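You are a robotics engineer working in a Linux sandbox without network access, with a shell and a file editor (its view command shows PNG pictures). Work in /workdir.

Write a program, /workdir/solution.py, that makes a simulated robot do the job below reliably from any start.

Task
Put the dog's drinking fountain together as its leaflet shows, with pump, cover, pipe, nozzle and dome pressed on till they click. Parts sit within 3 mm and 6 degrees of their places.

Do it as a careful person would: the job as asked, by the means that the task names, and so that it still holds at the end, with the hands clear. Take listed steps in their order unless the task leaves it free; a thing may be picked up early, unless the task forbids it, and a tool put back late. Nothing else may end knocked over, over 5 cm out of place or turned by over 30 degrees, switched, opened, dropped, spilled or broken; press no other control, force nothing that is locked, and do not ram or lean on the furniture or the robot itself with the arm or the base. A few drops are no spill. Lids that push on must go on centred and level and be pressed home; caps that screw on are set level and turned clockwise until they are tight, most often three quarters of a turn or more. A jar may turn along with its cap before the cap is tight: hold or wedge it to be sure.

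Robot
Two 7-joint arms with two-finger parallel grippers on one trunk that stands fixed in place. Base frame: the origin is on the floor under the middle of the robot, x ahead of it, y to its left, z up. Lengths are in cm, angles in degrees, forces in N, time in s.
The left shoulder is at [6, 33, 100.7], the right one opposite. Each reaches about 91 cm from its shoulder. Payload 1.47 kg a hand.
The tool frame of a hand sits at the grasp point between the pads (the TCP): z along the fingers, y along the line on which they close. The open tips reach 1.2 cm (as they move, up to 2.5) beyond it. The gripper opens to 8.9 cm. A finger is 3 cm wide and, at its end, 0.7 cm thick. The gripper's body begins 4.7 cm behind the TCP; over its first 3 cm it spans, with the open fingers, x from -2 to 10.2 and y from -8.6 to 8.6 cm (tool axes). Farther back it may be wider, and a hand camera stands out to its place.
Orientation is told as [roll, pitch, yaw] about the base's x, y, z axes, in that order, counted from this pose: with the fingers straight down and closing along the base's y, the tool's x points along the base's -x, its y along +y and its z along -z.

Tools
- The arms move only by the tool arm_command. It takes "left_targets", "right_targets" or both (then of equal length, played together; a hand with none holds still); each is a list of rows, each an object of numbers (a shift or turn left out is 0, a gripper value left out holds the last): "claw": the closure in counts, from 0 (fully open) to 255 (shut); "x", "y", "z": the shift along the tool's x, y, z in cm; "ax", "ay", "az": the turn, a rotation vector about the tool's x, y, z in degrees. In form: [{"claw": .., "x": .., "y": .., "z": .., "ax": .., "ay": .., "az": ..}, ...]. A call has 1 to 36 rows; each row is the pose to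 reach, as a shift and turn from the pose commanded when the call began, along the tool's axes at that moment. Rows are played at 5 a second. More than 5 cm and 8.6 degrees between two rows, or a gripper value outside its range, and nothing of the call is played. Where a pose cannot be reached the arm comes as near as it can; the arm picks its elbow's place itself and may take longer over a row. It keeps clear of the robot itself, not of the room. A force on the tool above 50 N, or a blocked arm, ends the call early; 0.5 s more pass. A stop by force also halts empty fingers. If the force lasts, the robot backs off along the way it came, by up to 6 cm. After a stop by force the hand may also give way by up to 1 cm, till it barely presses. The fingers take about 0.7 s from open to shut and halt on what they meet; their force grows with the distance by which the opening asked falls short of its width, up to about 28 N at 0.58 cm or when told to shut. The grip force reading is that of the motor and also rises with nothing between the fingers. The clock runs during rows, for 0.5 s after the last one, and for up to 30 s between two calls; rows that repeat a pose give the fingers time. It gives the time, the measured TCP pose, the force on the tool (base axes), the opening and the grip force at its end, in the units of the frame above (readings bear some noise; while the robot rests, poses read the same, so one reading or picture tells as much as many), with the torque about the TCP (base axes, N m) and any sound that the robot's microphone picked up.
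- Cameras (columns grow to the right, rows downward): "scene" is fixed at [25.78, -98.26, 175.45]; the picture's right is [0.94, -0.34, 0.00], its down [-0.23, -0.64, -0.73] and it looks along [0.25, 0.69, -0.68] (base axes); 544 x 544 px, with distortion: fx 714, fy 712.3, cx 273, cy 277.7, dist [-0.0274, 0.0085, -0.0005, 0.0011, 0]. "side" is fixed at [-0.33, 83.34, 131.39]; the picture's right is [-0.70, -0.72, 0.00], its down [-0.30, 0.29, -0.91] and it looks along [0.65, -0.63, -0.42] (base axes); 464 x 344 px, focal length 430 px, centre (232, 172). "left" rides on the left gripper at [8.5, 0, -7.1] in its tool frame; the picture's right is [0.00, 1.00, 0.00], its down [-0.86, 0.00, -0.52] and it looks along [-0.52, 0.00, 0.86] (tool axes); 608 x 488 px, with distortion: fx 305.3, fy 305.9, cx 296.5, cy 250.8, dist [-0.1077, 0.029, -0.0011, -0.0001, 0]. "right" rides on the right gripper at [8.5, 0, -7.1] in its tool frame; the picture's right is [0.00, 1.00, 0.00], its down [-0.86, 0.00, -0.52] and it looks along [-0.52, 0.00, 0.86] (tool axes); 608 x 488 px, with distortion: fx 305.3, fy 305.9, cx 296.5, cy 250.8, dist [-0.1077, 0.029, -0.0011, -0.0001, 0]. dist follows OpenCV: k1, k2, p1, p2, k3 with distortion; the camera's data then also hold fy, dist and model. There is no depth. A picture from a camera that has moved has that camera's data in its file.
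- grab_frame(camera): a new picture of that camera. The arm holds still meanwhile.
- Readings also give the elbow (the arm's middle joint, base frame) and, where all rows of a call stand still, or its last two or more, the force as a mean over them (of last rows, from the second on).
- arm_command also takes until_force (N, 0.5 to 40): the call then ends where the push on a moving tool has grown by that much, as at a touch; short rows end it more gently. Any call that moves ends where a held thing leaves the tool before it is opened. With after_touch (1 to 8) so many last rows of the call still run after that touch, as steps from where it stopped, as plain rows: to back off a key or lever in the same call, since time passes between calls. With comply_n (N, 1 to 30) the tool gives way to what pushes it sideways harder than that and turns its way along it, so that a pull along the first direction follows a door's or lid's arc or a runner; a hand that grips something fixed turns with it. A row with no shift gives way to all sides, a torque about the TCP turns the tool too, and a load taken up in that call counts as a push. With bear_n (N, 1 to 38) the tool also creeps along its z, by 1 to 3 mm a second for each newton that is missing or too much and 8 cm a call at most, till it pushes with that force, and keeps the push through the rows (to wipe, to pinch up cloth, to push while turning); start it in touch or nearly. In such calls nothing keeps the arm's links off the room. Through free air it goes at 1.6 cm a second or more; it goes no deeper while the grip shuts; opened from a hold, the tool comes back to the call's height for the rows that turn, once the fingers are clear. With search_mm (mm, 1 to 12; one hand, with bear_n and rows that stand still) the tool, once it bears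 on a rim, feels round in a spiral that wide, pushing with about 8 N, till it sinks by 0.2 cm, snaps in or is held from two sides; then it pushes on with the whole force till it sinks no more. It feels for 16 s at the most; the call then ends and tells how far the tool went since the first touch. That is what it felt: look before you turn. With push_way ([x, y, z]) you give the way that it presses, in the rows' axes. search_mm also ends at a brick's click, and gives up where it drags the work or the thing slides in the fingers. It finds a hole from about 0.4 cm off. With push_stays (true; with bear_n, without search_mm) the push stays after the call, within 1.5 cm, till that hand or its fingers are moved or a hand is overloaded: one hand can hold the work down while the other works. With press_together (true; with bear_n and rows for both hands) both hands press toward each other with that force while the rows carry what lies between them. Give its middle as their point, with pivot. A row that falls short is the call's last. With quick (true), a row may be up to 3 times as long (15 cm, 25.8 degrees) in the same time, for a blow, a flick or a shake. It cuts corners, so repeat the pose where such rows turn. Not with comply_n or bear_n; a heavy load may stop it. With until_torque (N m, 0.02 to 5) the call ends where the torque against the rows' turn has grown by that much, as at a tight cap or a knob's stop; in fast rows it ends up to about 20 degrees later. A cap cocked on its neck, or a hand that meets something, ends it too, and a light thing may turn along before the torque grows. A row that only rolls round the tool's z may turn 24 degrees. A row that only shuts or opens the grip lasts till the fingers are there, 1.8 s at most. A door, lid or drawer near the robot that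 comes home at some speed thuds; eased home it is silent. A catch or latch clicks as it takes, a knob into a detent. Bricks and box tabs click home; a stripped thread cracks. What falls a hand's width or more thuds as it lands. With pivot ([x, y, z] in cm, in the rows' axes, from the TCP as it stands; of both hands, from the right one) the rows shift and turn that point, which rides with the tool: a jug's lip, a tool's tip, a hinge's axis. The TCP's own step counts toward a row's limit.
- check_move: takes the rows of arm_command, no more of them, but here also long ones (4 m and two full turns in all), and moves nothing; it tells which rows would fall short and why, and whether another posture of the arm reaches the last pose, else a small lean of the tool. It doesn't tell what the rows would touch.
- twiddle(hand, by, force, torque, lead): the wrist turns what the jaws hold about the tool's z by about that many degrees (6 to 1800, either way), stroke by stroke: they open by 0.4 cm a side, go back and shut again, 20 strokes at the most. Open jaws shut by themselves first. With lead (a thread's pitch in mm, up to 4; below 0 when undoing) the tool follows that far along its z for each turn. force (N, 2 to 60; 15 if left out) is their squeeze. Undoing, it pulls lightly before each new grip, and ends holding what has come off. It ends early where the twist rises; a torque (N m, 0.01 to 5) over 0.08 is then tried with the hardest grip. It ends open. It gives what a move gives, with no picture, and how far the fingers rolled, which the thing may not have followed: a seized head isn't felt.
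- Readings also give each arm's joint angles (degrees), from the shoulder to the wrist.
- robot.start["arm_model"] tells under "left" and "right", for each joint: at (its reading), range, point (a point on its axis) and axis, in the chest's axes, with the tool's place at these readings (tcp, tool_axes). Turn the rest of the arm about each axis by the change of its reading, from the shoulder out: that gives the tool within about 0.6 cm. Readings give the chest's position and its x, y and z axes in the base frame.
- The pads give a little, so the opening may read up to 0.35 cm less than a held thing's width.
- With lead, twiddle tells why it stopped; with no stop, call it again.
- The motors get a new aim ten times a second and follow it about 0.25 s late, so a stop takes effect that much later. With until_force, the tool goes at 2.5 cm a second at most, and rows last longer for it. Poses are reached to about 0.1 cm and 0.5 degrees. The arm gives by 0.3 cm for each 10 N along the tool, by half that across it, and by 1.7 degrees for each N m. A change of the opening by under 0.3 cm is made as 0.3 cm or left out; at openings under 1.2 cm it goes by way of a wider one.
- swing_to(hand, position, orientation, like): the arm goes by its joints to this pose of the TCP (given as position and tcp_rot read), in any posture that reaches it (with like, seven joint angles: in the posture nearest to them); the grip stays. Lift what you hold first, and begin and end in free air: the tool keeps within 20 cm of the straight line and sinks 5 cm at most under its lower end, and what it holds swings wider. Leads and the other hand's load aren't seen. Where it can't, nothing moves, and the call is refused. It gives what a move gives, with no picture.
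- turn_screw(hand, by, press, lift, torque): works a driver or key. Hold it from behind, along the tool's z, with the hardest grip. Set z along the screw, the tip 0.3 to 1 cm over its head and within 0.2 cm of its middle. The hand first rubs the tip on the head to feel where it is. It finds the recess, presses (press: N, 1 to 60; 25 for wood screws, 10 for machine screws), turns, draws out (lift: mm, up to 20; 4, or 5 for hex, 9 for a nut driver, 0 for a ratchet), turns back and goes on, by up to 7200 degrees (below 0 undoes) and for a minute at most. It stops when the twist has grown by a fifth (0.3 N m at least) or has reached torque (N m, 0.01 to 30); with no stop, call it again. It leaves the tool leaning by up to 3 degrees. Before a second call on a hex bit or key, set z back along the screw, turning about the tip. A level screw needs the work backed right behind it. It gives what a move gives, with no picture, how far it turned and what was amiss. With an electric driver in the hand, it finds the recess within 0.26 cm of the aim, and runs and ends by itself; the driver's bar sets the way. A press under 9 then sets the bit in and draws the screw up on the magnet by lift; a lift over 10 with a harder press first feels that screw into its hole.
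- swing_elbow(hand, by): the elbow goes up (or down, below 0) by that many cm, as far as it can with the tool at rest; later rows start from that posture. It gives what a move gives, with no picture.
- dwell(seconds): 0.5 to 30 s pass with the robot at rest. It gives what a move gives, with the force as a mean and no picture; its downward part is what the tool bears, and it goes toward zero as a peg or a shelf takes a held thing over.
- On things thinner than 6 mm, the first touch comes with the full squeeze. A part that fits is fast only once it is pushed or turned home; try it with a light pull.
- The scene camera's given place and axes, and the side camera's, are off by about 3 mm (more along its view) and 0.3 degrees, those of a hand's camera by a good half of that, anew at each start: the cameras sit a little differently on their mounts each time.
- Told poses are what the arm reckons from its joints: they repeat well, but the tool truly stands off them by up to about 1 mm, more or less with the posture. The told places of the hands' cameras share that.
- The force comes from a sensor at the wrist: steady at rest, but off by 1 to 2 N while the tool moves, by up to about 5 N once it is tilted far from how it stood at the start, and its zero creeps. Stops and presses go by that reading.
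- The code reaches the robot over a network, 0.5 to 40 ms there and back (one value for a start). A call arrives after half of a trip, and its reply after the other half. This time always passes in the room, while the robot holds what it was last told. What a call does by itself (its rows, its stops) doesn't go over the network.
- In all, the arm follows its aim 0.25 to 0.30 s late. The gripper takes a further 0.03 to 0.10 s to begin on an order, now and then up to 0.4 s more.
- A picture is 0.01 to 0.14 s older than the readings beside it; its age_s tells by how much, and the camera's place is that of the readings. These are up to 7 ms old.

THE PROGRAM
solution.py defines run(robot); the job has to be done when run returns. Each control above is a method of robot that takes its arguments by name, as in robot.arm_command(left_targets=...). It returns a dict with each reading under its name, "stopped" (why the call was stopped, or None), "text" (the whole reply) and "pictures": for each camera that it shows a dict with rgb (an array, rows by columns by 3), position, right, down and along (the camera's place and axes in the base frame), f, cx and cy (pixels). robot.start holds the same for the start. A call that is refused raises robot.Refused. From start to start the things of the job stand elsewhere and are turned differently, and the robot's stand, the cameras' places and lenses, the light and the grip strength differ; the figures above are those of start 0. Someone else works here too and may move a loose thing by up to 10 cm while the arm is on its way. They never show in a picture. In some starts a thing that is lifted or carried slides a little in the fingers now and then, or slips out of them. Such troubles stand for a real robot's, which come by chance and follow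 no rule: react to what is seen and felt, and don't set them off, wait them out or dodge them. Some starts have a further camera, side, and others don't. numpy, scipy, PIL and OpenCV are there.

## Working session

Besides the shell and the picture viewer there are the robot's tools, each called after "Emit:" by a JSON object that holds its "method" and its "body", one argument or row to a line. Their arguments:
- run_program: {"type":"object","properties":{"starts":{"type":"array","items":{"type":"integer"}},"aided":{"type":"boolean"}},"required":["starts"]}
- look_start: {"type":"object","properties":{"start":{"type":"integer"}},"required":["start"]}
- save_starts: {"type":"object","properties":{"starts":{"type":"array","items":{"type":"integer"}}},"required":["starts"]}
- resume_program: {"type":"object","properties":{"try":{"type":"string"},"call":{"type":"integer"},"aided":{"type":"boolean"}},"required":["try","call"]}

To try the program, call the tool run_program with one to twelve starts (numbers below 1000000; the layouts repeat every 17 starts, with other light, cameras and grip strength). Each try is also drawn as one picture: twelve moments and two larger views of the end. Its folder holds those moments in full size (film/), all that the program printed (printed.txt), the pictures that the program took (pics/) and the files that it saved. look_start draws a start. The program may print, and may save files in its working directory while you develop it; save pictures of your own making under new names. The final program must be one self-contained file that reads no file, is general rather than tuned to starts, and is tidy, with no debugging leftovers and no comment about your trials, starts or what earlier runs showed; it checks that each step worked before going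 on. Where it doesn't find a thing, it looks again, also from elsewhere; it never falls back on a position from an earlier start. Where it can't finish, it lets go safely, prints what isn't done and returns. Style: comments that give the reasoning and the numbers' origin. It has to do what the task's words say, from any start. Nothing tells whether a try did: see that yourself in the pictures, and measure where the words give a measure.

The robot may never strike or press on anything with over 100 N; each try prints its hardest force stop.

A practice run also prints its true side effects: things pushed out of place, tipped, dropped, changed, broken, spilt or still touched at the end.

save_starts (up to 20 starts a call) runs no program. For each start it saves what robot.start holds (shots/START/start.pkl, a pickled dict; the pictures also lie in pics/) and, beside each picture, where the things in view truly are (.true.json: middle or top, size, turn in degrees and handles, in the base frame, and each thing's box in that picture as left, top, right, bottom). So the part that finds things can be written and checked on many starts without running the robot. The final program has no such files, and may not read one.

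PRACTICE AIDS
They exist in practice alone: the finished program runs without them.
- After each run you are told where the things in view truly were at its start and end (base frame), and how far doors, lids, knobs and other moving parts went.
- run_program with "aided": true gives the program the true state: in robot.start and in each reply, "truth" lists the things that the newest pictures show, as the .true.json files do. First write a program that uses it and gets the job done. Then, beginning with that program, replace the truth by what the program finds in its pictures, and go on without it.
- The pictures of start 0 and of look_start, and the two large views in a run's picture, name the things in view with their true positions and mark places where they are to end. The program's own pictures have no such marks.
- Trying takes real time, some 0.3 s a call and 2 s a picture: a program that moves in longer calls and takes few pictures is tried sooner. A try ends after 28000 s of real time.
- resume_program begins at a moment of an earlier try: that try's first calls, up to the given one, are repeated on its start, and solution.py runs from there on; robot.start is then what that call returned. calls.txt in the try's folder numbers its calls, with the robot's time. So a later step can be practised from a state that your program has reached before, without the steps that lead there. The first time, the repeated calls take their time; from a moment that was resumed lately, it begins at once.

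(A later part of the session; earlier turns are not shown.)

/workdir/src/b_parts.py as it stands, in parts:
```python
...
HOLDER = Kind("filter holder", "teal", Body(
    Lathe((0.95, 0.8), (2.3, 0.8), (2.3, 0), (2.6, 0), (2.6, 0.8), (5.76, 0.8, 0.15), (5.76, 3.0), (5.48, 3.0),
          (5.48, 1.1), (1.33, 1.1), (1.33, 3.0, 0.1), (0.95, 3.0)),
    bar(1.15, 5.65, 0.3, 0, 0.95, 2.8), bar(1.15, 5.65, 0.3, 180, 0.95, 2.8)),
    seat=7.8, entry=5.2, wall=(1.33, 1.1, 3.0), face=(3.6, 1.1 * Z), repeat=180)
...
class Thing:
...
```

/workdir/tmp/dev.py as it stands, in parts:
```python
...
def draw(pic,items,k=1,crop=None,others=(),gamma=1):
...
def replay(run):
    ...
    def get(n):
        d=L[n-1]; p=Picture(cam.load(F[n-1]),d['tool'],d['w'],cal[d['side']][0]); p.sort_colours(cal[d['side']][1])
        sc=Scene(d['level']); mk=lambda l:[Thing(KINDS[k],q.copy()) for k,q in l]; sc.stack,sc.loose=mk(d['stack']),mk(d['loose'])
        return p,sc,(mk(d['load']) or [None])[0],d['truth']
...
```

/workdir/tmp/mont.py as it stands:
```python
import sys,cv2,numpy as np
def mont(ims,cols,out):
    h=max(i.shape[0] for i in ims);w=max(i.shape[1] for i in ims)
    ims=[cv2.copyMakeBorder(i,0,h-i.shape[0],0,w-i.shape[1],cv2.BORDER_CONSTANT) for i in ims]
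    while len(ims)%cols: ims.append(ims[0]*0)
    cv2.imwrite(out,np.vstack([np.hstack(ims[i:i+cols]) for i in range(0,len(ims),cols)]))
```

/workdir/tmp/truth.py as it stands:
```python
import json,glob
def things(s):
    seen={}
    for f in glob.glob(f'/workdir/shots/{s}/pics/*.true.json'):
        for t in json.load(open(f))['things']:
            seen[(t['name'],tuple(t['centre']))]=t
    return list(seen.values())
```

```bash
cd /workdir; ls runs/026_start131/pics | head -50; cat tmp/dev.py; cat tmp/t42.py; cat tmp/t8.py
```

```text
000_left.json
000_left.png
000_right.json
000_right.png
000_scene.json
000_scene.png
000_side.json
000_side.png
007_left.json
007_left.png
009_left.json
009_left.png
012_left.json
012_left.png
016_right.json
016_right.png
018_right.json
018_right.png
021_right.json
021_right.png
025_left.json
025_left.png
028_left.json
028_left.png
067_right.json
067_right.png
070_right.json
070_right.png
077_right.json
077_right.png
081_right.json
081_right.png
112_right.json
112_right.png
114_right.json
114_right.png
116_right.json
116_right.png
119_right.json
119_right.png
121_right.json
121_right.png
123_right.json
123_right.png
129_left.json
129_left.png
133_right.json
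133_right.png
137_left.json
137_left.png
import os; os.environ["OPENBLAS_NUM_THREADS"]="1"
import sys,glob,pickle,json,cv2,numpy as np
sys.path.insert(0,'/workdir/tmp')
from mont import mont
from truth import things
import cam
exec(''.join(open(f).read() for f in sorted(glob.glob('/workdir/src/[a-y]_*.py'))))
NAME={'fountain basin':BASIN,'peg stand':STAND,'pump':PUMP,'impeller':IMPELLER,'pump cover':COVER,'foam sleeve':FOAM,'riser pipe':PIPE,'slotted tower':TOWER,'filter holder':HOLDER,'charcoal filter':FILTER,'steel drinking plate':PLATE,'nozzle':NOZZLE,'splash dome':DOME}
def true_pose(t):
    k=NAME[t['name']]; c=np.array(t['centre'],float)
    if t['tilt']>3: R=turn(Z*t['yaw'])@turn(Y*t['tilt'])
    else: R=turn(Z*t['yaw'])
    m=k.body.middle.copy()
    if k is STAND: m[2]=1.9
    P=shift(*c)@R@shift(*-m)
    if t['tilt']<=3: P[2,3]=t['foot_top_z'][0]
    return P
def tool_of(p):
    A=np.array([p['right'],p['down'],p['along']]); L=np.array([[0,1,0],[-.855,0,-.519],[-.519,0,.855]])
    R=Rotation.from_matrix(A.T@L).as_matrix(); T=np.eye(4); T[:3,:3]=R; T[:3,3]=np.array(p['position'])-R@[8.5,0,-7.1]; return T
def fpic(f,w=8.88,mount=np.zeros(3)):
    p=cam.load(f); return Picture(p,tool_of(p),w,mount)
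def spic(d,mount=np.zeros(3)):
    T=np.eye(4); T[:3,:3]=d['R']; T[:3,3]=d['P']; return Picture(d['pic'],T,d['w'],mount)
def draw(pic,items,k=1,crop=None,others=(),gamma=1):
    im=cv2.resize((255*(pic.rgb[:,:,::-1]/255)**gamma).astype(np.uint8),None,fx=k,fy=k,interpolation=cv2.INTER_CUBIC)
    for body,pose in items:
        s=Sight(pic,body,pose,others)
        for (u,v),w in zip(pic.project(carry(pose,s.points)),s.weights):
            cv2.circle(im,(int((u+.5)*k*16-8),int((v+.5)*k*16-8)),12,(0,0,255) if w==1 else (255,0,255),-1,cv2.LINE_AA,4)
    if crop is not None:
        c,r=crop; u,v=((pic.project(c)+.5)*k).astype(int); im=cv2.copyMakeBorder(im,r,r,r,r,cv2.BORDER_CONSTANT); u=min(max(u,0),im.shape[1]-2*r); v=min(max(v,0),im.shape[0]-2*r); im=im[v:v+2*r,u:u+2*r].copy()
    return im
np.set_printoptions(precision=2,suppress=True,linewidth=170)
KINDS={k.name:k for k in NAME.values()}
def replay(run):
    "get(n) -> (picture, scene, load, truth) for a dev run"
    L=pickle.load(open(f'/workdir/runs/{run}/log.pkl','rb')); F=[f for f in sorted(glob.glob(f'/workdir/runs/{run}/pics/*.png'),key=lambda f:int(os.path.basename(f).split('_')[0])) if not os.path.basename(f).startswith('000')]
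    assert len(F)==len(L),(len(F),len(L))
    cal={}
    for h,o in (('left',0),('right',3)):
        ps=[Picture(cam.load(F[k]),L[k]['tool'],L[k]['w'],np.zeros(3)) for k in range(o,o+3)]
        cal[h]=np.median([mount_error(p) for p in ps],0),table_colour(ps,74)
    def get(n):
        d=L[n-1]; p=Picture(cam.load(F[n-1]),d['tool'],d['w'],cal[d['side']][0]); p.sort_colours(cal[d['side']][1])
        sc=Scene(d['level']); mk=lambda l:[Thing(KINDS[k],q.copy()) for k,q in l]; sc.stack,sc.loose=mk(d['stack']),mk(d['loose'])
        return p,sc,(mk(d['load']) or [None])[0],d['truth']
    get.L=L
    return get
from dev import *
class L: readings={}
def setup(run,n):
    get=replay(run); p,sc,load,T=get(n); sc.map_table([get(k)[0] for k in range(1,7)])
    for th in sc.stack+sc.loose: sc.bare |= room_in(~cover(carry(th.pose, th.kind.body.corners))) < 1
    arms=[Arm(L,s) for s in ('left','right')]
    return get,p,sc,load,arms,Planner(arms,sc)
if __name__=='__main__':
  for run,n in (('022_start50',50),('022_start50',56),('022_start50',62)):
    get,p,sc,load,arms,pl=setup(run,n)
    arm=arms[get.L[n-1]['side']=='right']
    site,pose=pl.placing(arm,load.pose,[pl.seat(load.kind)])
    def sf(tool,site):
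        skin,m=hand_skin(*site.fingers); P=carry(tool,skin); s=site.room.heights[cells(P)]+m-P[:,2]; k=s.argmax()
        return round(s[k],2),skin[k],P[k]-place_of(sc.stack[0].pose),site.room.heights[cells(P[k])]
    print('before',sf(pose@inverse(load.pose),site))
    l2=hold_in(p,load); p.add_to_hand(l2.kind.body,p.tool@l2.pose); sc.locate_stack([p]); site=pl.seat(load.kind); pose=nearest(site.poses,pose)
    print('after',sf(pose@inverse(l2.pose),site), inverse(l2.pose)[:3,3])
from dev import *
import time
MM=pickle.load(open('tmp/mounts.pkl','rb'))
ims=[]
for s in map(int,sys.argv[1:]):
    D=pickle.load(open(f'runs/010_start{s}/shots.pkl','rb')); P=[]; t0=time.time()
    for h in ('left','right'):
        ds=[d for d in D if d['hand']==h and d['tag']=='survey']
        m=np.median([mount_error(spic(d)) for d in ds],0); ps=[spic(d,m) for d in ds]; tab=table_colour(ps,74)
        for p in ps: p.sort_colours(tab)
        P+=ps
    sc=Scene(74.); sc.map_table(P); T=[t for d in D if d['tag']=='survey' for t in d['truth']]; o=''
    for k in (BASIN,HOLDER,PLATE,STAND,FILTER,FILTER,TOWER,PIPE,FOAM,DOME,COVER,NOZZLE,PUMP,IMPELLER):
        t1=time.time()
        th=sc.search(k,P,False)
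        if th is None: o+=f' {k.name[:6]} NONE;'; continue
        e=min((length(carry(true_pose(t),k.body.middle)-th.middle),angle_between(true_pose(t)[:3,2],th.axis)) for t in T if NAME.get(t['name']) is k)
        o+=f' {k.name.split()[-1][:4]} {th.score:.2f}'+(f' e{e[0]:.1f}' if e[0]>.6 else '')+(f' a{e[1]:.0f}' if e[1]>5 else '')+(f' t{time.time()-t1:.0f}' if time.time()-t1>5 else '')+';'
    print(s,round(time.time()-t0),o)
    im=np.dstack([sc.bare*120,sc.top()*80,sc.foreign()*255]).astype(np.uint8)[::-1,::-1]; ims.append(np.ascontiguousarray(im[::2,::2]))
mont(ims,5,'tmp/o.png')
```

View /workdir/runs/026_start131/film.png

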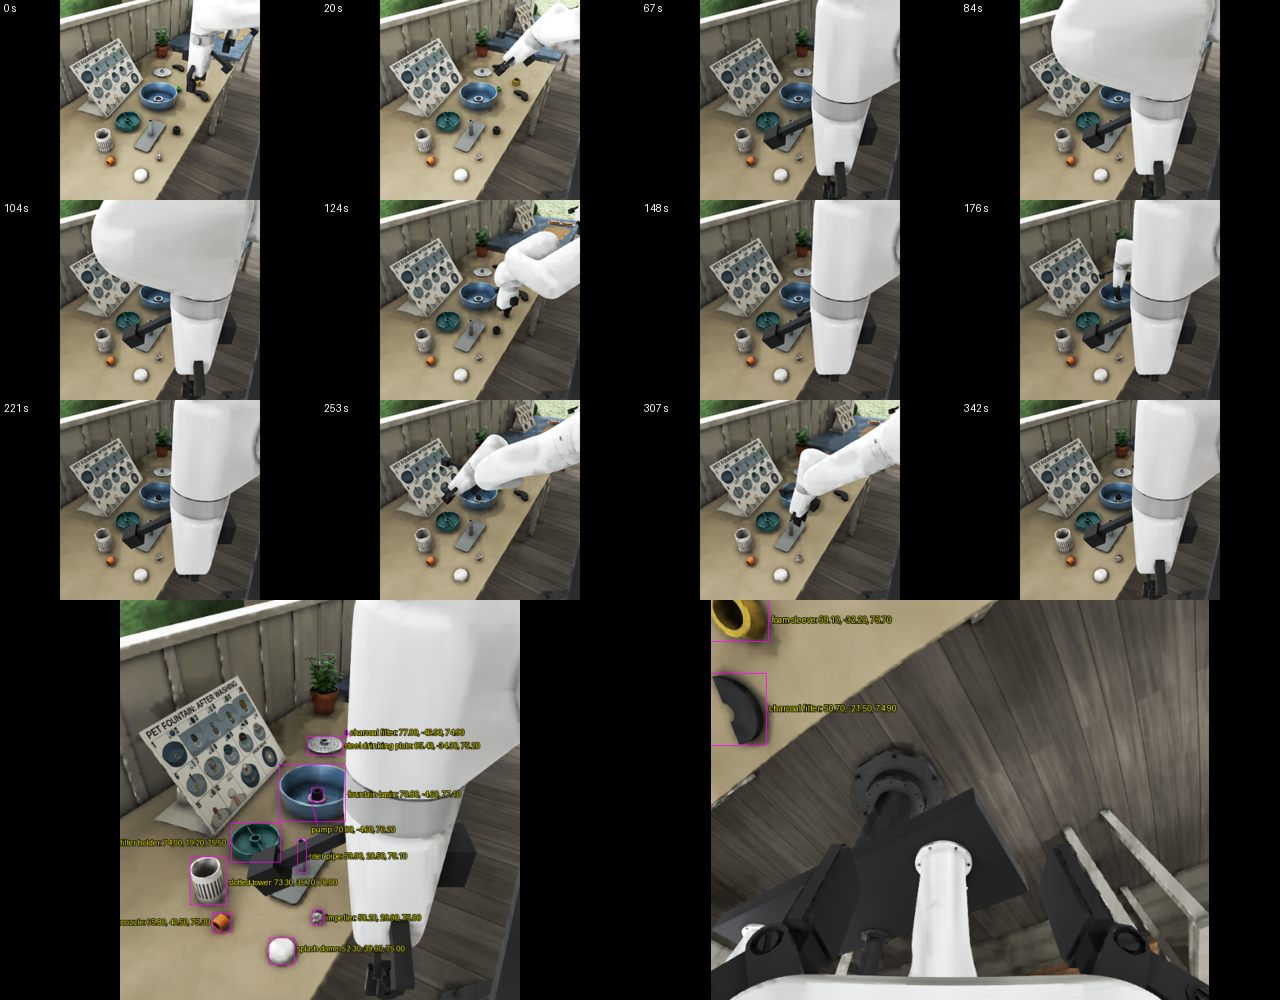

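```bash
cd /workdir; for s in 121 123 128 129 132; do echo "=== $s"; cut -c1-170 runs/026_start$s/log.txt | grep -i -E "impeller|^ pic" | awk '/impeller/{if(p!="")print p; p=""; print; next}{p=substr($0,1,60)}' | head -42; done
```

```text
=== 121
The drops: ['impeller', 'filter', 'nozzle', 'sleeve', 'tower']
 pic6 right t33 [ 51.79  -8.07 105.3 ] tilt39 az-0 w8.88
  search impeller: 0.45 [53.91  6.16 75.25] lean0 e[ 0.01  0.16 -0.05] a0.0 cpu4
 pic10 right t130 [70.64  6.65 80.87] tilt19 az30 w3.32
ROUTE impeller left [53.91  6.16 77.86] tilt0 az-35 -> seat
 pic11 left t170 [53.96  6.12 87.3 ] tilt0 az-35 w8.81
  confirm impeller True 0.79 [53.92  6.14 75.27] lean0 e[ 0.02  0.14 -0.03] a0.0
 pic12 left t175 [53.99  6.17 79.97] tilt0 az-34 w3.72
  confirm impeller True 0.78 [53.89  6.16 75.27] lean0 e[-0.01  0.16 -0.03] a0.0
  DROPPED impeller at [53.93  6.21 78.99]
The impeller: slipped (test).
 pic15 left t190 [46.85  6.2  92.21] tilt39 az-0 w8.83
  search impeller: 0.73 [54.31  6.11 75.27] lean180 e[0.31 1.11 0.27] a104.0 cpu8
The impeller: there is no way to bring it to its place.
 pic18 left t210 [41.85  6.15 92.16] tilt39 az0 w8.83
  search impeller: 0.62 [54.04  5.05 75.01] lean77 e[0.04 0.05 0.01] a92.5 cpu4
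ROUTE impeller right [54.11  6.03 77.19] tilt17 az86 -> [51.    5.25 74.02] cpu6
 pic19 right t233 [54.04  5.99 87.56] tilt17 az86 w8.81
  confirm impeller True 0.91 [54.    4.92 75.01] lean77 e[ 0.   -0.08  0.01] a92.9
 pic20 right t240 [54.08  5.91 79.92] tilt17 az86 w3.68
  confirm impeller True 0.89 [54.    4.91 75.01] lean77 e[-0.   -0.09  0.01] a93.1
 pic21 right t248 [49.68  3.92 84.95] tilt60 az45 w2.2
ROUTE impeller left [51.41  5.02 78.  ] tilt10 az-30 -> seat
 pic22 left t266 [51.49  5.03 86.32] tilt10 az-30 w8.83
  confirm impeller True 0.82 [51.1   5.38 75.27] lean0 e[ 0.    0.08 -0.03] a0.0
 pic23 left t271 [51.47  5.12 80.1 ] tilt10 az-35 w3.72
  confirm impeller True 0.82 [51.1   5.42 75.27] lean0 e[-0.    0.12 -0.03] a0.0
=== 123
The drops: ['impeller', 'holder', 'filter', 'cover']
 pic6 right t33 [ 51.93  -8.01 105.22] tilt39 az0 w8.89
  search impeller: none
 pic7 left t71 [51.34 20.61 90.15] tilt39 az0 w8.89
  search impeller: 0.73 [58.35 20.8  75.25] lean0 e[-0.05  0.   -0.05] a0.0
 pic11 left t135 [67.03  6.59 80.57] tilt0 az-30 w3.39
ROUTE impeller left [58.35 20.8  77.81] tilt0 az-16 -> seat
 pic12 left t189 [58.38 20.85 87.39] tilt0 az-16 w8.85
  confirm impeller True 0.75 [58.32 20.84 75.23] lean0 e[-0.08  0.04 -0.07] a0.0
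 pic13 left t194 [58.37 20.84 79.87] tilt0 az-16 w3.74
  confirm impeller True 0.76 [58.27 20.91 75.23] lean0 e[-0.13  0.11 -0.07] a0.0
  DROPPED impeller at [64.35  8.23 81.72]
The impeller: slipped (test).
 pic16 left t210 [57.2   8.19 92.08] tilt39 az1 w8.85
  search impeller: none cpu4
 pic17 left t216 [51.14 20.95 89.13] tilt39 az0 w8.81
  search impeller: none cpu3
 pic18 left t222 [60.18 21.83 88.04] tilt39 az-0 w8.85
  search impeller: 0.57 [67.87 21.65 75.23] lean180 e[-0.03 -0.65  0.23] a104.0 cpu3
The impeller: there is no way to bring it to its place.
 pic21 left t236 [53.02 21.82 92.2 ] tilt39 az-0 w8.81
  search impeller: none cpu3
 pic22 left t241 [60.79 21.62 89.62] tilt39 az0 w8.85
  search impeller: 0.72 [67.52 21.7  75.23] lean180 e[-0.38 -0.6   0.23] a104.0 cpu2
The impeller: there is no way to bring it to its place.
 pic25 left t253 [53.74 21.6  92.15] tilt39 az0 w8.85
  search impeller: none cpu3
 pic26 left t258 [60.34 21.78 90.41] tilt39 az-0 w8.85
  search impeller: none cpu3
 pic27 left t264 [46.77 49.93 87.61] tilt39 az-0 w8.85
  search impeller: none cpu3
 pic28 left t269 [41.89 34.34 87.34] tilt39 az-0 w8.85
  search impeller: 0.39 [47.62 33.31 75.77] lean77 e[-20.28  11.01   0.77] a153.0 cpu3
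ROUTE impeller left [46.98 33.37 77.66] tilt13 az-6 -> [50.75 -0.25 75.08] cpu4
 pic29 left t277 [47.03 33.4  86.47] tilt13 az-5 w8.81
  confirm impeller True 0.00 [47.62 33.31 75.77] lean77 e[-20.28  11.01   0.77] a153.0
 pic30 left t282 [46.97 33.37 80.69] tilt13 az-6 w3.71
  confirm impeller True 0.00 [47.62 33.31 75.77] lean77 e[-20.28  11.01   0.77] a153.0
The impeller: the fingers did not close on it as they should.
 pic33 left t305 [41.89 33.42 91.38] tilt39 az0 w8.89
  search impeller: none cpu3
 pic34 left t311 [60.74 20.78 87.98] tilt39 az0 w8.89
=== 128
The drops: ['impeller', 'dome', 'tower', 'pipe', 'plate']
 pic6 right t33 [ 51.89  -7.98 105.17] tilt39 az-0 w8.89
  search impeller: none
 pic7 left t71 [48.95 42.07 91.25] tilt39 az-0 w8.89
  search impeller: 0.70 [56.1  42.   75.25] lean0 e[ 0.   -0.   -0.05] a0.0
 pic11 left t138 [69.41 -2.46 80.72] tilt10 az-30 w3.35
ROUTE impeller left [56.57 42.03 77.97] tilt10 az3 -> seat
 pic12 left t170 [56.57 42.   87.32] tilt10 az3 w8.89
  confirm impeller True 0.81 [55.99 42.03 75.24] lean0 e[-0.11  0.03 -0.06] a0.0
 pic13 left t175 [56.53 42.02 80.09] tilt10 az3 w3.72
  confirm impeller True 0.82 [56.03 41.99 75.24] lean0 e[-0.07 -0.01 -0.06] a0.0
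  DROPPED impeller at [58.   33.5  83.27]
The impeller: slipped (test).
 pic16 left t206 [51.49 33.47 92.04] tilt39 az-0 w8.79
  search impeller: 0.99 [55.83 40.34 75.24] lean180 ? cpu5
The impeller: there is no way to bring it to its place.
 pic19 left t235 [44.35 33.44 92.22] tilt39 az0 w8.79
  search impeller: 0.95 [55.85 40.35 75.24] lean180 ? cpu3
The impeller: there is no way to bring it to its place.
 pic22 left t261 [41.91 33.39 92.2 ] tilt39 az-0 w8.79
  search impeller: 0.96 [55.93 40.35 75.24] lean180 ? cpu3
The impeller: there is no way to bring it to its place.
 pic25 left t285 [41.94 33.37 92.24] tilt39 az-0 w8.79
  search impeller: 0.87 [55.95 40.29 75.24] lean180 ? cpu3
The impeller: there is no way to bring it to its place.
 pic28 left t310 [41.84 33.35 92.21] tilt39 az-0 w8.79
  search impeller: 0.97 [55.93 40.35 75.24] lean180 ? cpu3
The impeller: there is no way to bring it to its place.
Not done: the impeller could not be fitted.
=== 129
The drops: ['cover', 'plate', 'sleeve', 'impeller', 'pump']
 pic6 right t34 [ 51.75  -7.99 104.99] tilt39 az0 w8.88
  search impeller: 0.49 [49.16 43.54 75.25] lean0 e[-0.04  0.04 -0.05] a0.0 cpu3
 pic15 right t169 [64.97  1.91 80.97] tilt0 az30 w3.35
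ROUTE impeller left [49.16 43.54 77.84] tilt0 az21 -> seat
 pic16 left t217 [49.1  43.51 86.08] tilt0 az20 w8.83
  confirm impeller True 0.79 [49.19 43.49 75.25] lean0 e[-0.01 -0.01 -0.05] a0.0
 pic17 left t222 [49.18 43.48 79.88] tilt0 az23 w3.67
  confirm impeller True 0.78 [49.15 43.46 75.25] lean0 e[-0.05 -0.04 -0.05] a0.0
  DROPPED impeller at [49.13 43.46 78.9 ]
The impeller: slipped (test).
 pic20 left t240 [42.04 43.45 92.03] tilt39 az0 w8.8
  search impeller: 0.75 [48.45 49.03 75.25] lean180 ? cpu3
The impeller: there is no way to bring it to its place.
 pic23 left t256 [41.89 43.46 92.1 ] tilt39 az-0 w8.8
  search impeller: 0.94 [48.45 49.04 75.25] lean180 ? cpu3
The impeller: there is no way to bring it to its place.
 pic26 left t273 [41.91 43.47 92.2 ] tilt39 az-0 w8.8
  search impeller: 0.56 [48.45 49.01 75.25] lean180 ? cpu3
The impeller: there is no way to bring it to its place.
 pic29 left t290 [41.84 43.52 92.11] tilt39 az0 w8.8
  search impeller: 0.89 [48.46 49.02 75.25] lean180 ? cpu3
The impeller: there is no way to bring it to its place.
 pic32 left t306 [41.89 43.51 92.  ] tilt39 az-0 w8.8
  search impeller: 0.63 [48.48 49.04 75.25] lean180 ? cpu3
The impeller: there is no way to bring it to its place.
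Not done: the impeller could not be fitted.
=== 132
 pic6 right t32 [ 51.73  -7.97 105.15] tilt39 az-0 w8.89
  search impeller: none cpu2
 pic7 left t69 [46.87 49.96 91.85] tilt39 az0 w8.89
  search impeller: 0.49 [47.28 24.56 75.9 ] lean90 e[-0.02  8.26 -0.2 ] a90.0 cpu3
 pic11 right t145 [68.44 -1.2  80.72] tilt0 az30 w3.31
ROUTE impeller right [46.92 24.01 77.81] tilt42 az-5 -> [60.67 15.12 75.17] cpu4
 pic12 right t179 [46.9  23.85 87.86] tilt42 az-5 w8.85
  confirm impeller True 0.40 [47.83 24.15 75.97] lean90 e[ 0.53  7.85 -0.13] a90.0
The impeller: it has to be taken in another way.
 pic14 left t194 [41.76 23.83 99.33] tilt39 az-0 w8.81
The impeller: there is no way to bring it to its place.
 pic17 left t224 [41.94 23.78 91.98] tilt39 az0 w8.81
  search impeller: 0.46 [47.21 16.42 76.12] lean0 e[-0.09  0.12  0.02] a0.0 cpu4
ROUTE impeller right [47.21 16.42 78.7 ] tilt0 az58 -> seat
 pic18 right t239 [47.29 16.47 86.3 ] tilt0 az57 w8.85
  confirm impeller True 0.80 [47.27 16.35 76.12] lean0 e[-0.03  0.05  0.02] a0.0
 pic19 right t244 [47.21 16.39 80.76] tilt0 az57 w3.71
  confirm impeller True 0.64 [47.21 16.36 76.12] lean0 e[-0.09  0.06  0.02] a0.0
```

```bash
cd /workdir; cat tmp/mont.py; cat > tmp/t70.py <<'E'
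from dev import *
run=sys.argv[1]; get=replay(run); ims=[]
for n in map(int,sys.argv[2:]):
    p,sc,load,T=get(n)
    ims.append(draw(p,[],1,gamma=0.75))
    cv2.putText(ims[-1],str(n),(5,20),0,.7,(0,255,255),2)
mont(ims,2,'tmp/o.png')
E
python3 tmp/t70.py 026_start125 27 28 29 31; cut -c1-220 runs/026_start121/log.txt | grep -v nudge | sed -n '/ROUTE filter holder/,$p' | head -90
```

```text
import sys,cv2,numpy as np
def mont(ims,cols,out):
    h=max(i.shape[0] for i in ims);w=max(i.shape[1] for i in ims)
    ims=[cv2.copyMakeBorder(i,0,h-i.shape[0],0,w-i.shape[1],cv2.BORDER_CONSTANT) for i in ims]
    while len(ims)%cols: ims.append(ims[0]*0)
    cv2.imwrite(out,np.vstack([np.hstack(ims[i:i+cols]) for i in range(0,len(ims),cols)]))
ROUTE filter holder left [68.55 46.92 78.03] tilt10 az8 -> seat
 pic54 left t586 [68.57 46.81 87.31] tilt10 az8 w8.88
  confirm filter holder True 0.73 [68.1  46.89 75.52] lean0 e[-0.    0.09  0.02] a0.0 y0.1
   lower free=True off[-0.04 -0.02  0.02] q[  2.  38. -18.  95.  19.  39. -17.]
 pic55 left t591 [68.52 46.92 80.55] tilt10 az7 w4.12
  confirm filter holder True 0.65 [68.15 46.93 75.52] lean0 e[0.05 0.13 0.02] a0.0 y0.2
   lower free=True off[ 0.06 -0.   -0.1 ] q[  1.  41. -17.  95.  20.  36. -18.]
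   grip 1.9 -> 2.67 27.6N F[0.2 0.9 0. ]
 pic56 left t599 [63.58  8.6  93.02] tilt10 az-15 w2.67
  hold 0.56 d[-0.07  0.01 -0.04] r[-0.62  0.26 -0.44] e[0.05 0.06 0.01] a0.6 y-4.8
  stack True 0.58 [70.66  6.6  77.15] e[0.06 0.1  0.05] a0.0 top e[0.06 0.1  0.02] a0.0
   lower free=True off[ 0.03 -0.02  0.  ] q[ 29.  44. -10.  64.   6.  63.   4.]
 pic57 left t602 [71.23  6.39 92.23] tilt10 az-16 w2.67
  hold 0.57 d[0.06 0.   0.04] r[ 0.2   0.06 -0.16] e[ 0.05  0.06 -0.  ] a1.1 y-4.0
  stack True 0.60 [70.66  6.6  77.15] e[0.06 0.1  0.05] a0.0 top e[0.06 0.1  0.02] a0.0
   sink free=True off[ 0.05 -0.03  0.13]
  INSERT True h0.03
   lower free=True off[ 0.03  0.04 -0.04] q[ 26.  47.  -7.  65.   7.  61. -11.]
   sink free=False off[ 0.05 -0.02  2.99]
  FEEL 0.09 clicks=3 t620
ROUTE charcoal filter right [ 59.75 -34.54  76.54] tilt0 az78 -> [ 52.49 -10.01  74.02] cpu2
 pic58 right t632 [ 59.78 -34.47  86.  ] tilt0 az79 w8.81
  confirm charcoal filter True 0.81 [ 59.16 -37.82  74.84] lean0 e[-0.04 -0.12 -0.06] a0.0 y-1.1
   lower free=True off[-0.05 -0.02  0.01] q[-11.  28.  10. 112.  -7.  41. -75.]
 pic59 right t637 [ 59.64 -34.78  78.65] tilt0 az78 w6.31
  confirm charcoal filter True 0.85 [ 59.22 -37.8   74.84] lean0 e[ 0.02 -0.1  -0.06] a0.0 y-0.9
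   lower free=True off[0.04 0.02 0.01] q[-11.  30.  10. 112.  -7.  38. -75.]
   grip 4.4 -> 4.84 18.5N F[0.6 0.2 0.1]
  DROPPED charcoal filter at [ 56.49 -37.16  79.  ]
The charcoal filter: slipped (test).
 pic60 left t654 [62.61  6.55 98.42] tilt39 az0 w8.81
  stack True 0.66 [70.62  6.55 77.15] e[0.02 0.05 0.05] a0.0 top e[0.02 0.15 0.02] a0.0 y-2.6
 pic61 right t664 [ 51.56 -34.68  99.3 ] tilt39 az-0 w8.83
 pic62 right t666 [ 52.76 -34.74  92.04] tilt39 az0 w8.83
  search charcoal filter: 0.72 [ 57.19 -36.03  74.84] lean0 e[-0.01  0.07 -0.06] a0.0 y0.3
ROUTE charcoal filter left [ 61.17 -10.6   76.87] tilt0 az-83 -> seat
 pic63 left t677 [ 61.13 -10.57  86.26] tilt0 az-83 w8.81
  confirm charcoal filter True 0.60 [ 61.51 -13.6   74.84] lean0 e[ 0.11  0.2  -0.06] a0.0 y0.2
   lower free=True off[-0.04  0.04 -0.11] q[ 37.  62.   3.  52.  -3.  67. -44.]
 pic64 left t682 [ 61.2  -10.47  78.53] tilt0 az-83 w6.31
  confirm charcoal filter True 0.65 [ 61.49 -13.6   74.84] lean0 e[ 0.09  0.2  -0.06] a0.0 y-0.1
   lower free=True off[ 0.07 -0.02  0.01] q[ 37.  63.   3.  53.  -3.  64. -44.]
   grip 4.4 -> 4.72 18.4N F[0.2 0.8 0.6]
 pic65 left t689 [61.07 11.77 92.14] tilt0 az-44 w4.72
  hold 0.74 d[-0.01  0.02  0.02] r[-0.09 -0.79 -0.46] e[ 0.03  0.12 -0.05] a0.9 y-0.1
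  stack True 0.60 [70.61  6.65 77.15] e[0.01 0.15 0.05] a0.0 top e[0.01 0.25 0.02] a0.0 y-6.7
   lower free=True off[-0.01  0.06  0.04] q[ 26.  41.  -5.  71.   4.  67. -27.]
 pic66 left t693 [66.51  7.26 88.92] tilt1 az-48 w4.72
  hold 0.75 d[ 0.05 -0.01  0.04] r[ 0.02 -0.7  -0.22] e[ 0.05  0.16 -0.06] a1.6 y0.3
  stack True 0.54 [70.7   6.53 77.15] e[0.1  0.03 0.05] a0.0 top e[0.1  0.13 0.02] a0.0 y-8.2
   sink free=True off[ 0.01 -0.03  0.1 ]
  INSERT True h1.50
 pic67 left t696 [66.58  7.22 87.28] tilt1 az-50 w4.72
  hold 0.74 d[-0.   -0.01  0.01] r[-0.15 -0.02 -0.02] e[ 0.08  0.07 -0.08] a1.2 y-0.1
   lower free=True off[-0.03 -0.01 -0.02] q[29. 43. -7. 71.  6. 58. -9.]
   sink free=False off[ 0.   -0.01  2.2 ]
  FEEL 0.95 clicks=3 t709
   lower free=True off[-0.01  0.01 -0.07] q[29. 43. -6. 71.  6. 58. -8.]
   sink free=False off[0.01 0.   2.2 ]
  FEEL 0.95 clicks=3 t718
   lower free=True off[-0.05 -0.02 -0.05] q[28. 43. -6. 71.  6. 58. -8.]
   sink free=False off[-0.05 -0.01  2.19]
  FEEL 0.94 clicks=3 t726
The charcoal filter: its top is +0.9 cm off.
 pic68 left t730 [62.52  6.5  97.15] tilt39 az-0 w8.81
  stack True 0.68 [70.72  6.55 77.15] e[0.12 0.05 0.05] a0.0 top e[0.02 0.15 0.02] a0.0 y-5.5
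 pic69 left t732 [60.71  4.14 97.13] tilt39 az0 w8.81
The charcoal filter: there is no way to bring it to its place.
 pic70 left t734 [62.57  6.48 97.17] tilt39 az-0 w8.81
  stack True 0.69 [70.71  6.58 77.15] e[0.11 0.08 0.05] a0.0 top e[0.01 0.18 0.02] a0.0 y-5.2
 pic71 left t736 [52.53  4.19 97.2 ] tilt39 az-0 w8.81
 pic72 left t739 [53.57  4.12 92.21] tilt39 az0 w8.81
  search charcoal filter: none
 pic73 left t742 [61.49  4.7  89.64] tilt39 az0 w8.81
  search charcoal filter: none
 pic74 left t749 [46.8  49.84 87.46] tilt39 az-0 w8.81
  search charcoal filter: none
  UNWIND left [-33. -32.  -0. 128.  -0.  85.  -3.]
 pic75 left t762 [64.93 50.06 90.53] tilt39 az0 w8.81
  search charcoal filter: none
 pic76 left t766 [46.7  30.07 87.7 ] tilt39 az-0 w8.81
  search charcoal filter: none
  UNWIND left [-33. -33.  -0. 128.   0.  84.  -4.]
 pic77 left t780 [54.95 12.66 89.49] tilt38 az0 w8.81
  search charcoal filter: none
 pic78 left t783 [64.86 29.76 87.99] tilt39 az-0 w8.81
  search charcoal filter: none
  UNWIND left [-34. -33.  -0. 129.   0.  84.  -4.]
 pic79 left t796 [46.79 10.05 89.76] tilt39 az0 w8.81
  search charcoal filter: none
```

View /workdir/tmp/o.png

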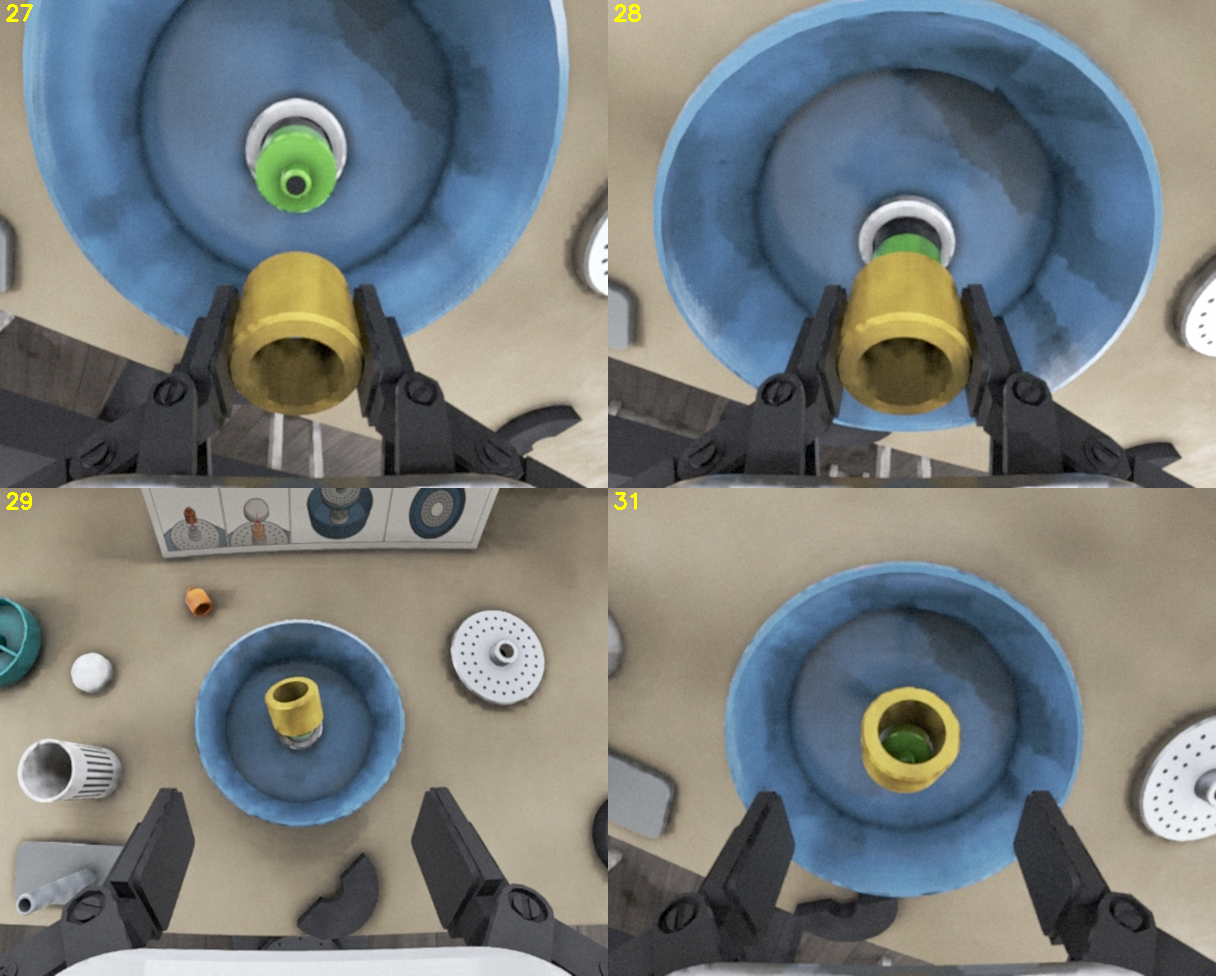

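```bash
cd /workdir; cat > tmp/t71.py <<'E'
from dev import *
run=sys.argv[1]; get=replay(run); ims=[]
for n in map(int,sys.argv[2:]):
    p,sc,load,T=get(n)
    h=[t for t in sc.stack if t.kind is HOLDER] or [Thing(HOLDER,p.tool@load.pose)]
    ims.append(draw(p,[(HOLDER.body,h[0].pose)],2,crop=(h[0].middle,290),gamma=0.75))
    cv2.putText(ims[-1],str(n),(5,20),0,.7,(0,255,255),2)
mont(ims,2,'tmp/o.png')
E
python3 tmp/t71.py 026_start121 57 65 66 68
grep -h "stack True.* y" runs/02[2-6]*/log.txt | sed 's/.* y//' | awk '{a=$1<0?-$1:$1; h[int(a)]++} END{for(k=0;k<20;k++) if(h[k]) print k,h[k]}'
```

```text
0 119
1 57
2 41
3 27
4 4
5 4
6 1
7 2
8 1
17 1
19 1
```

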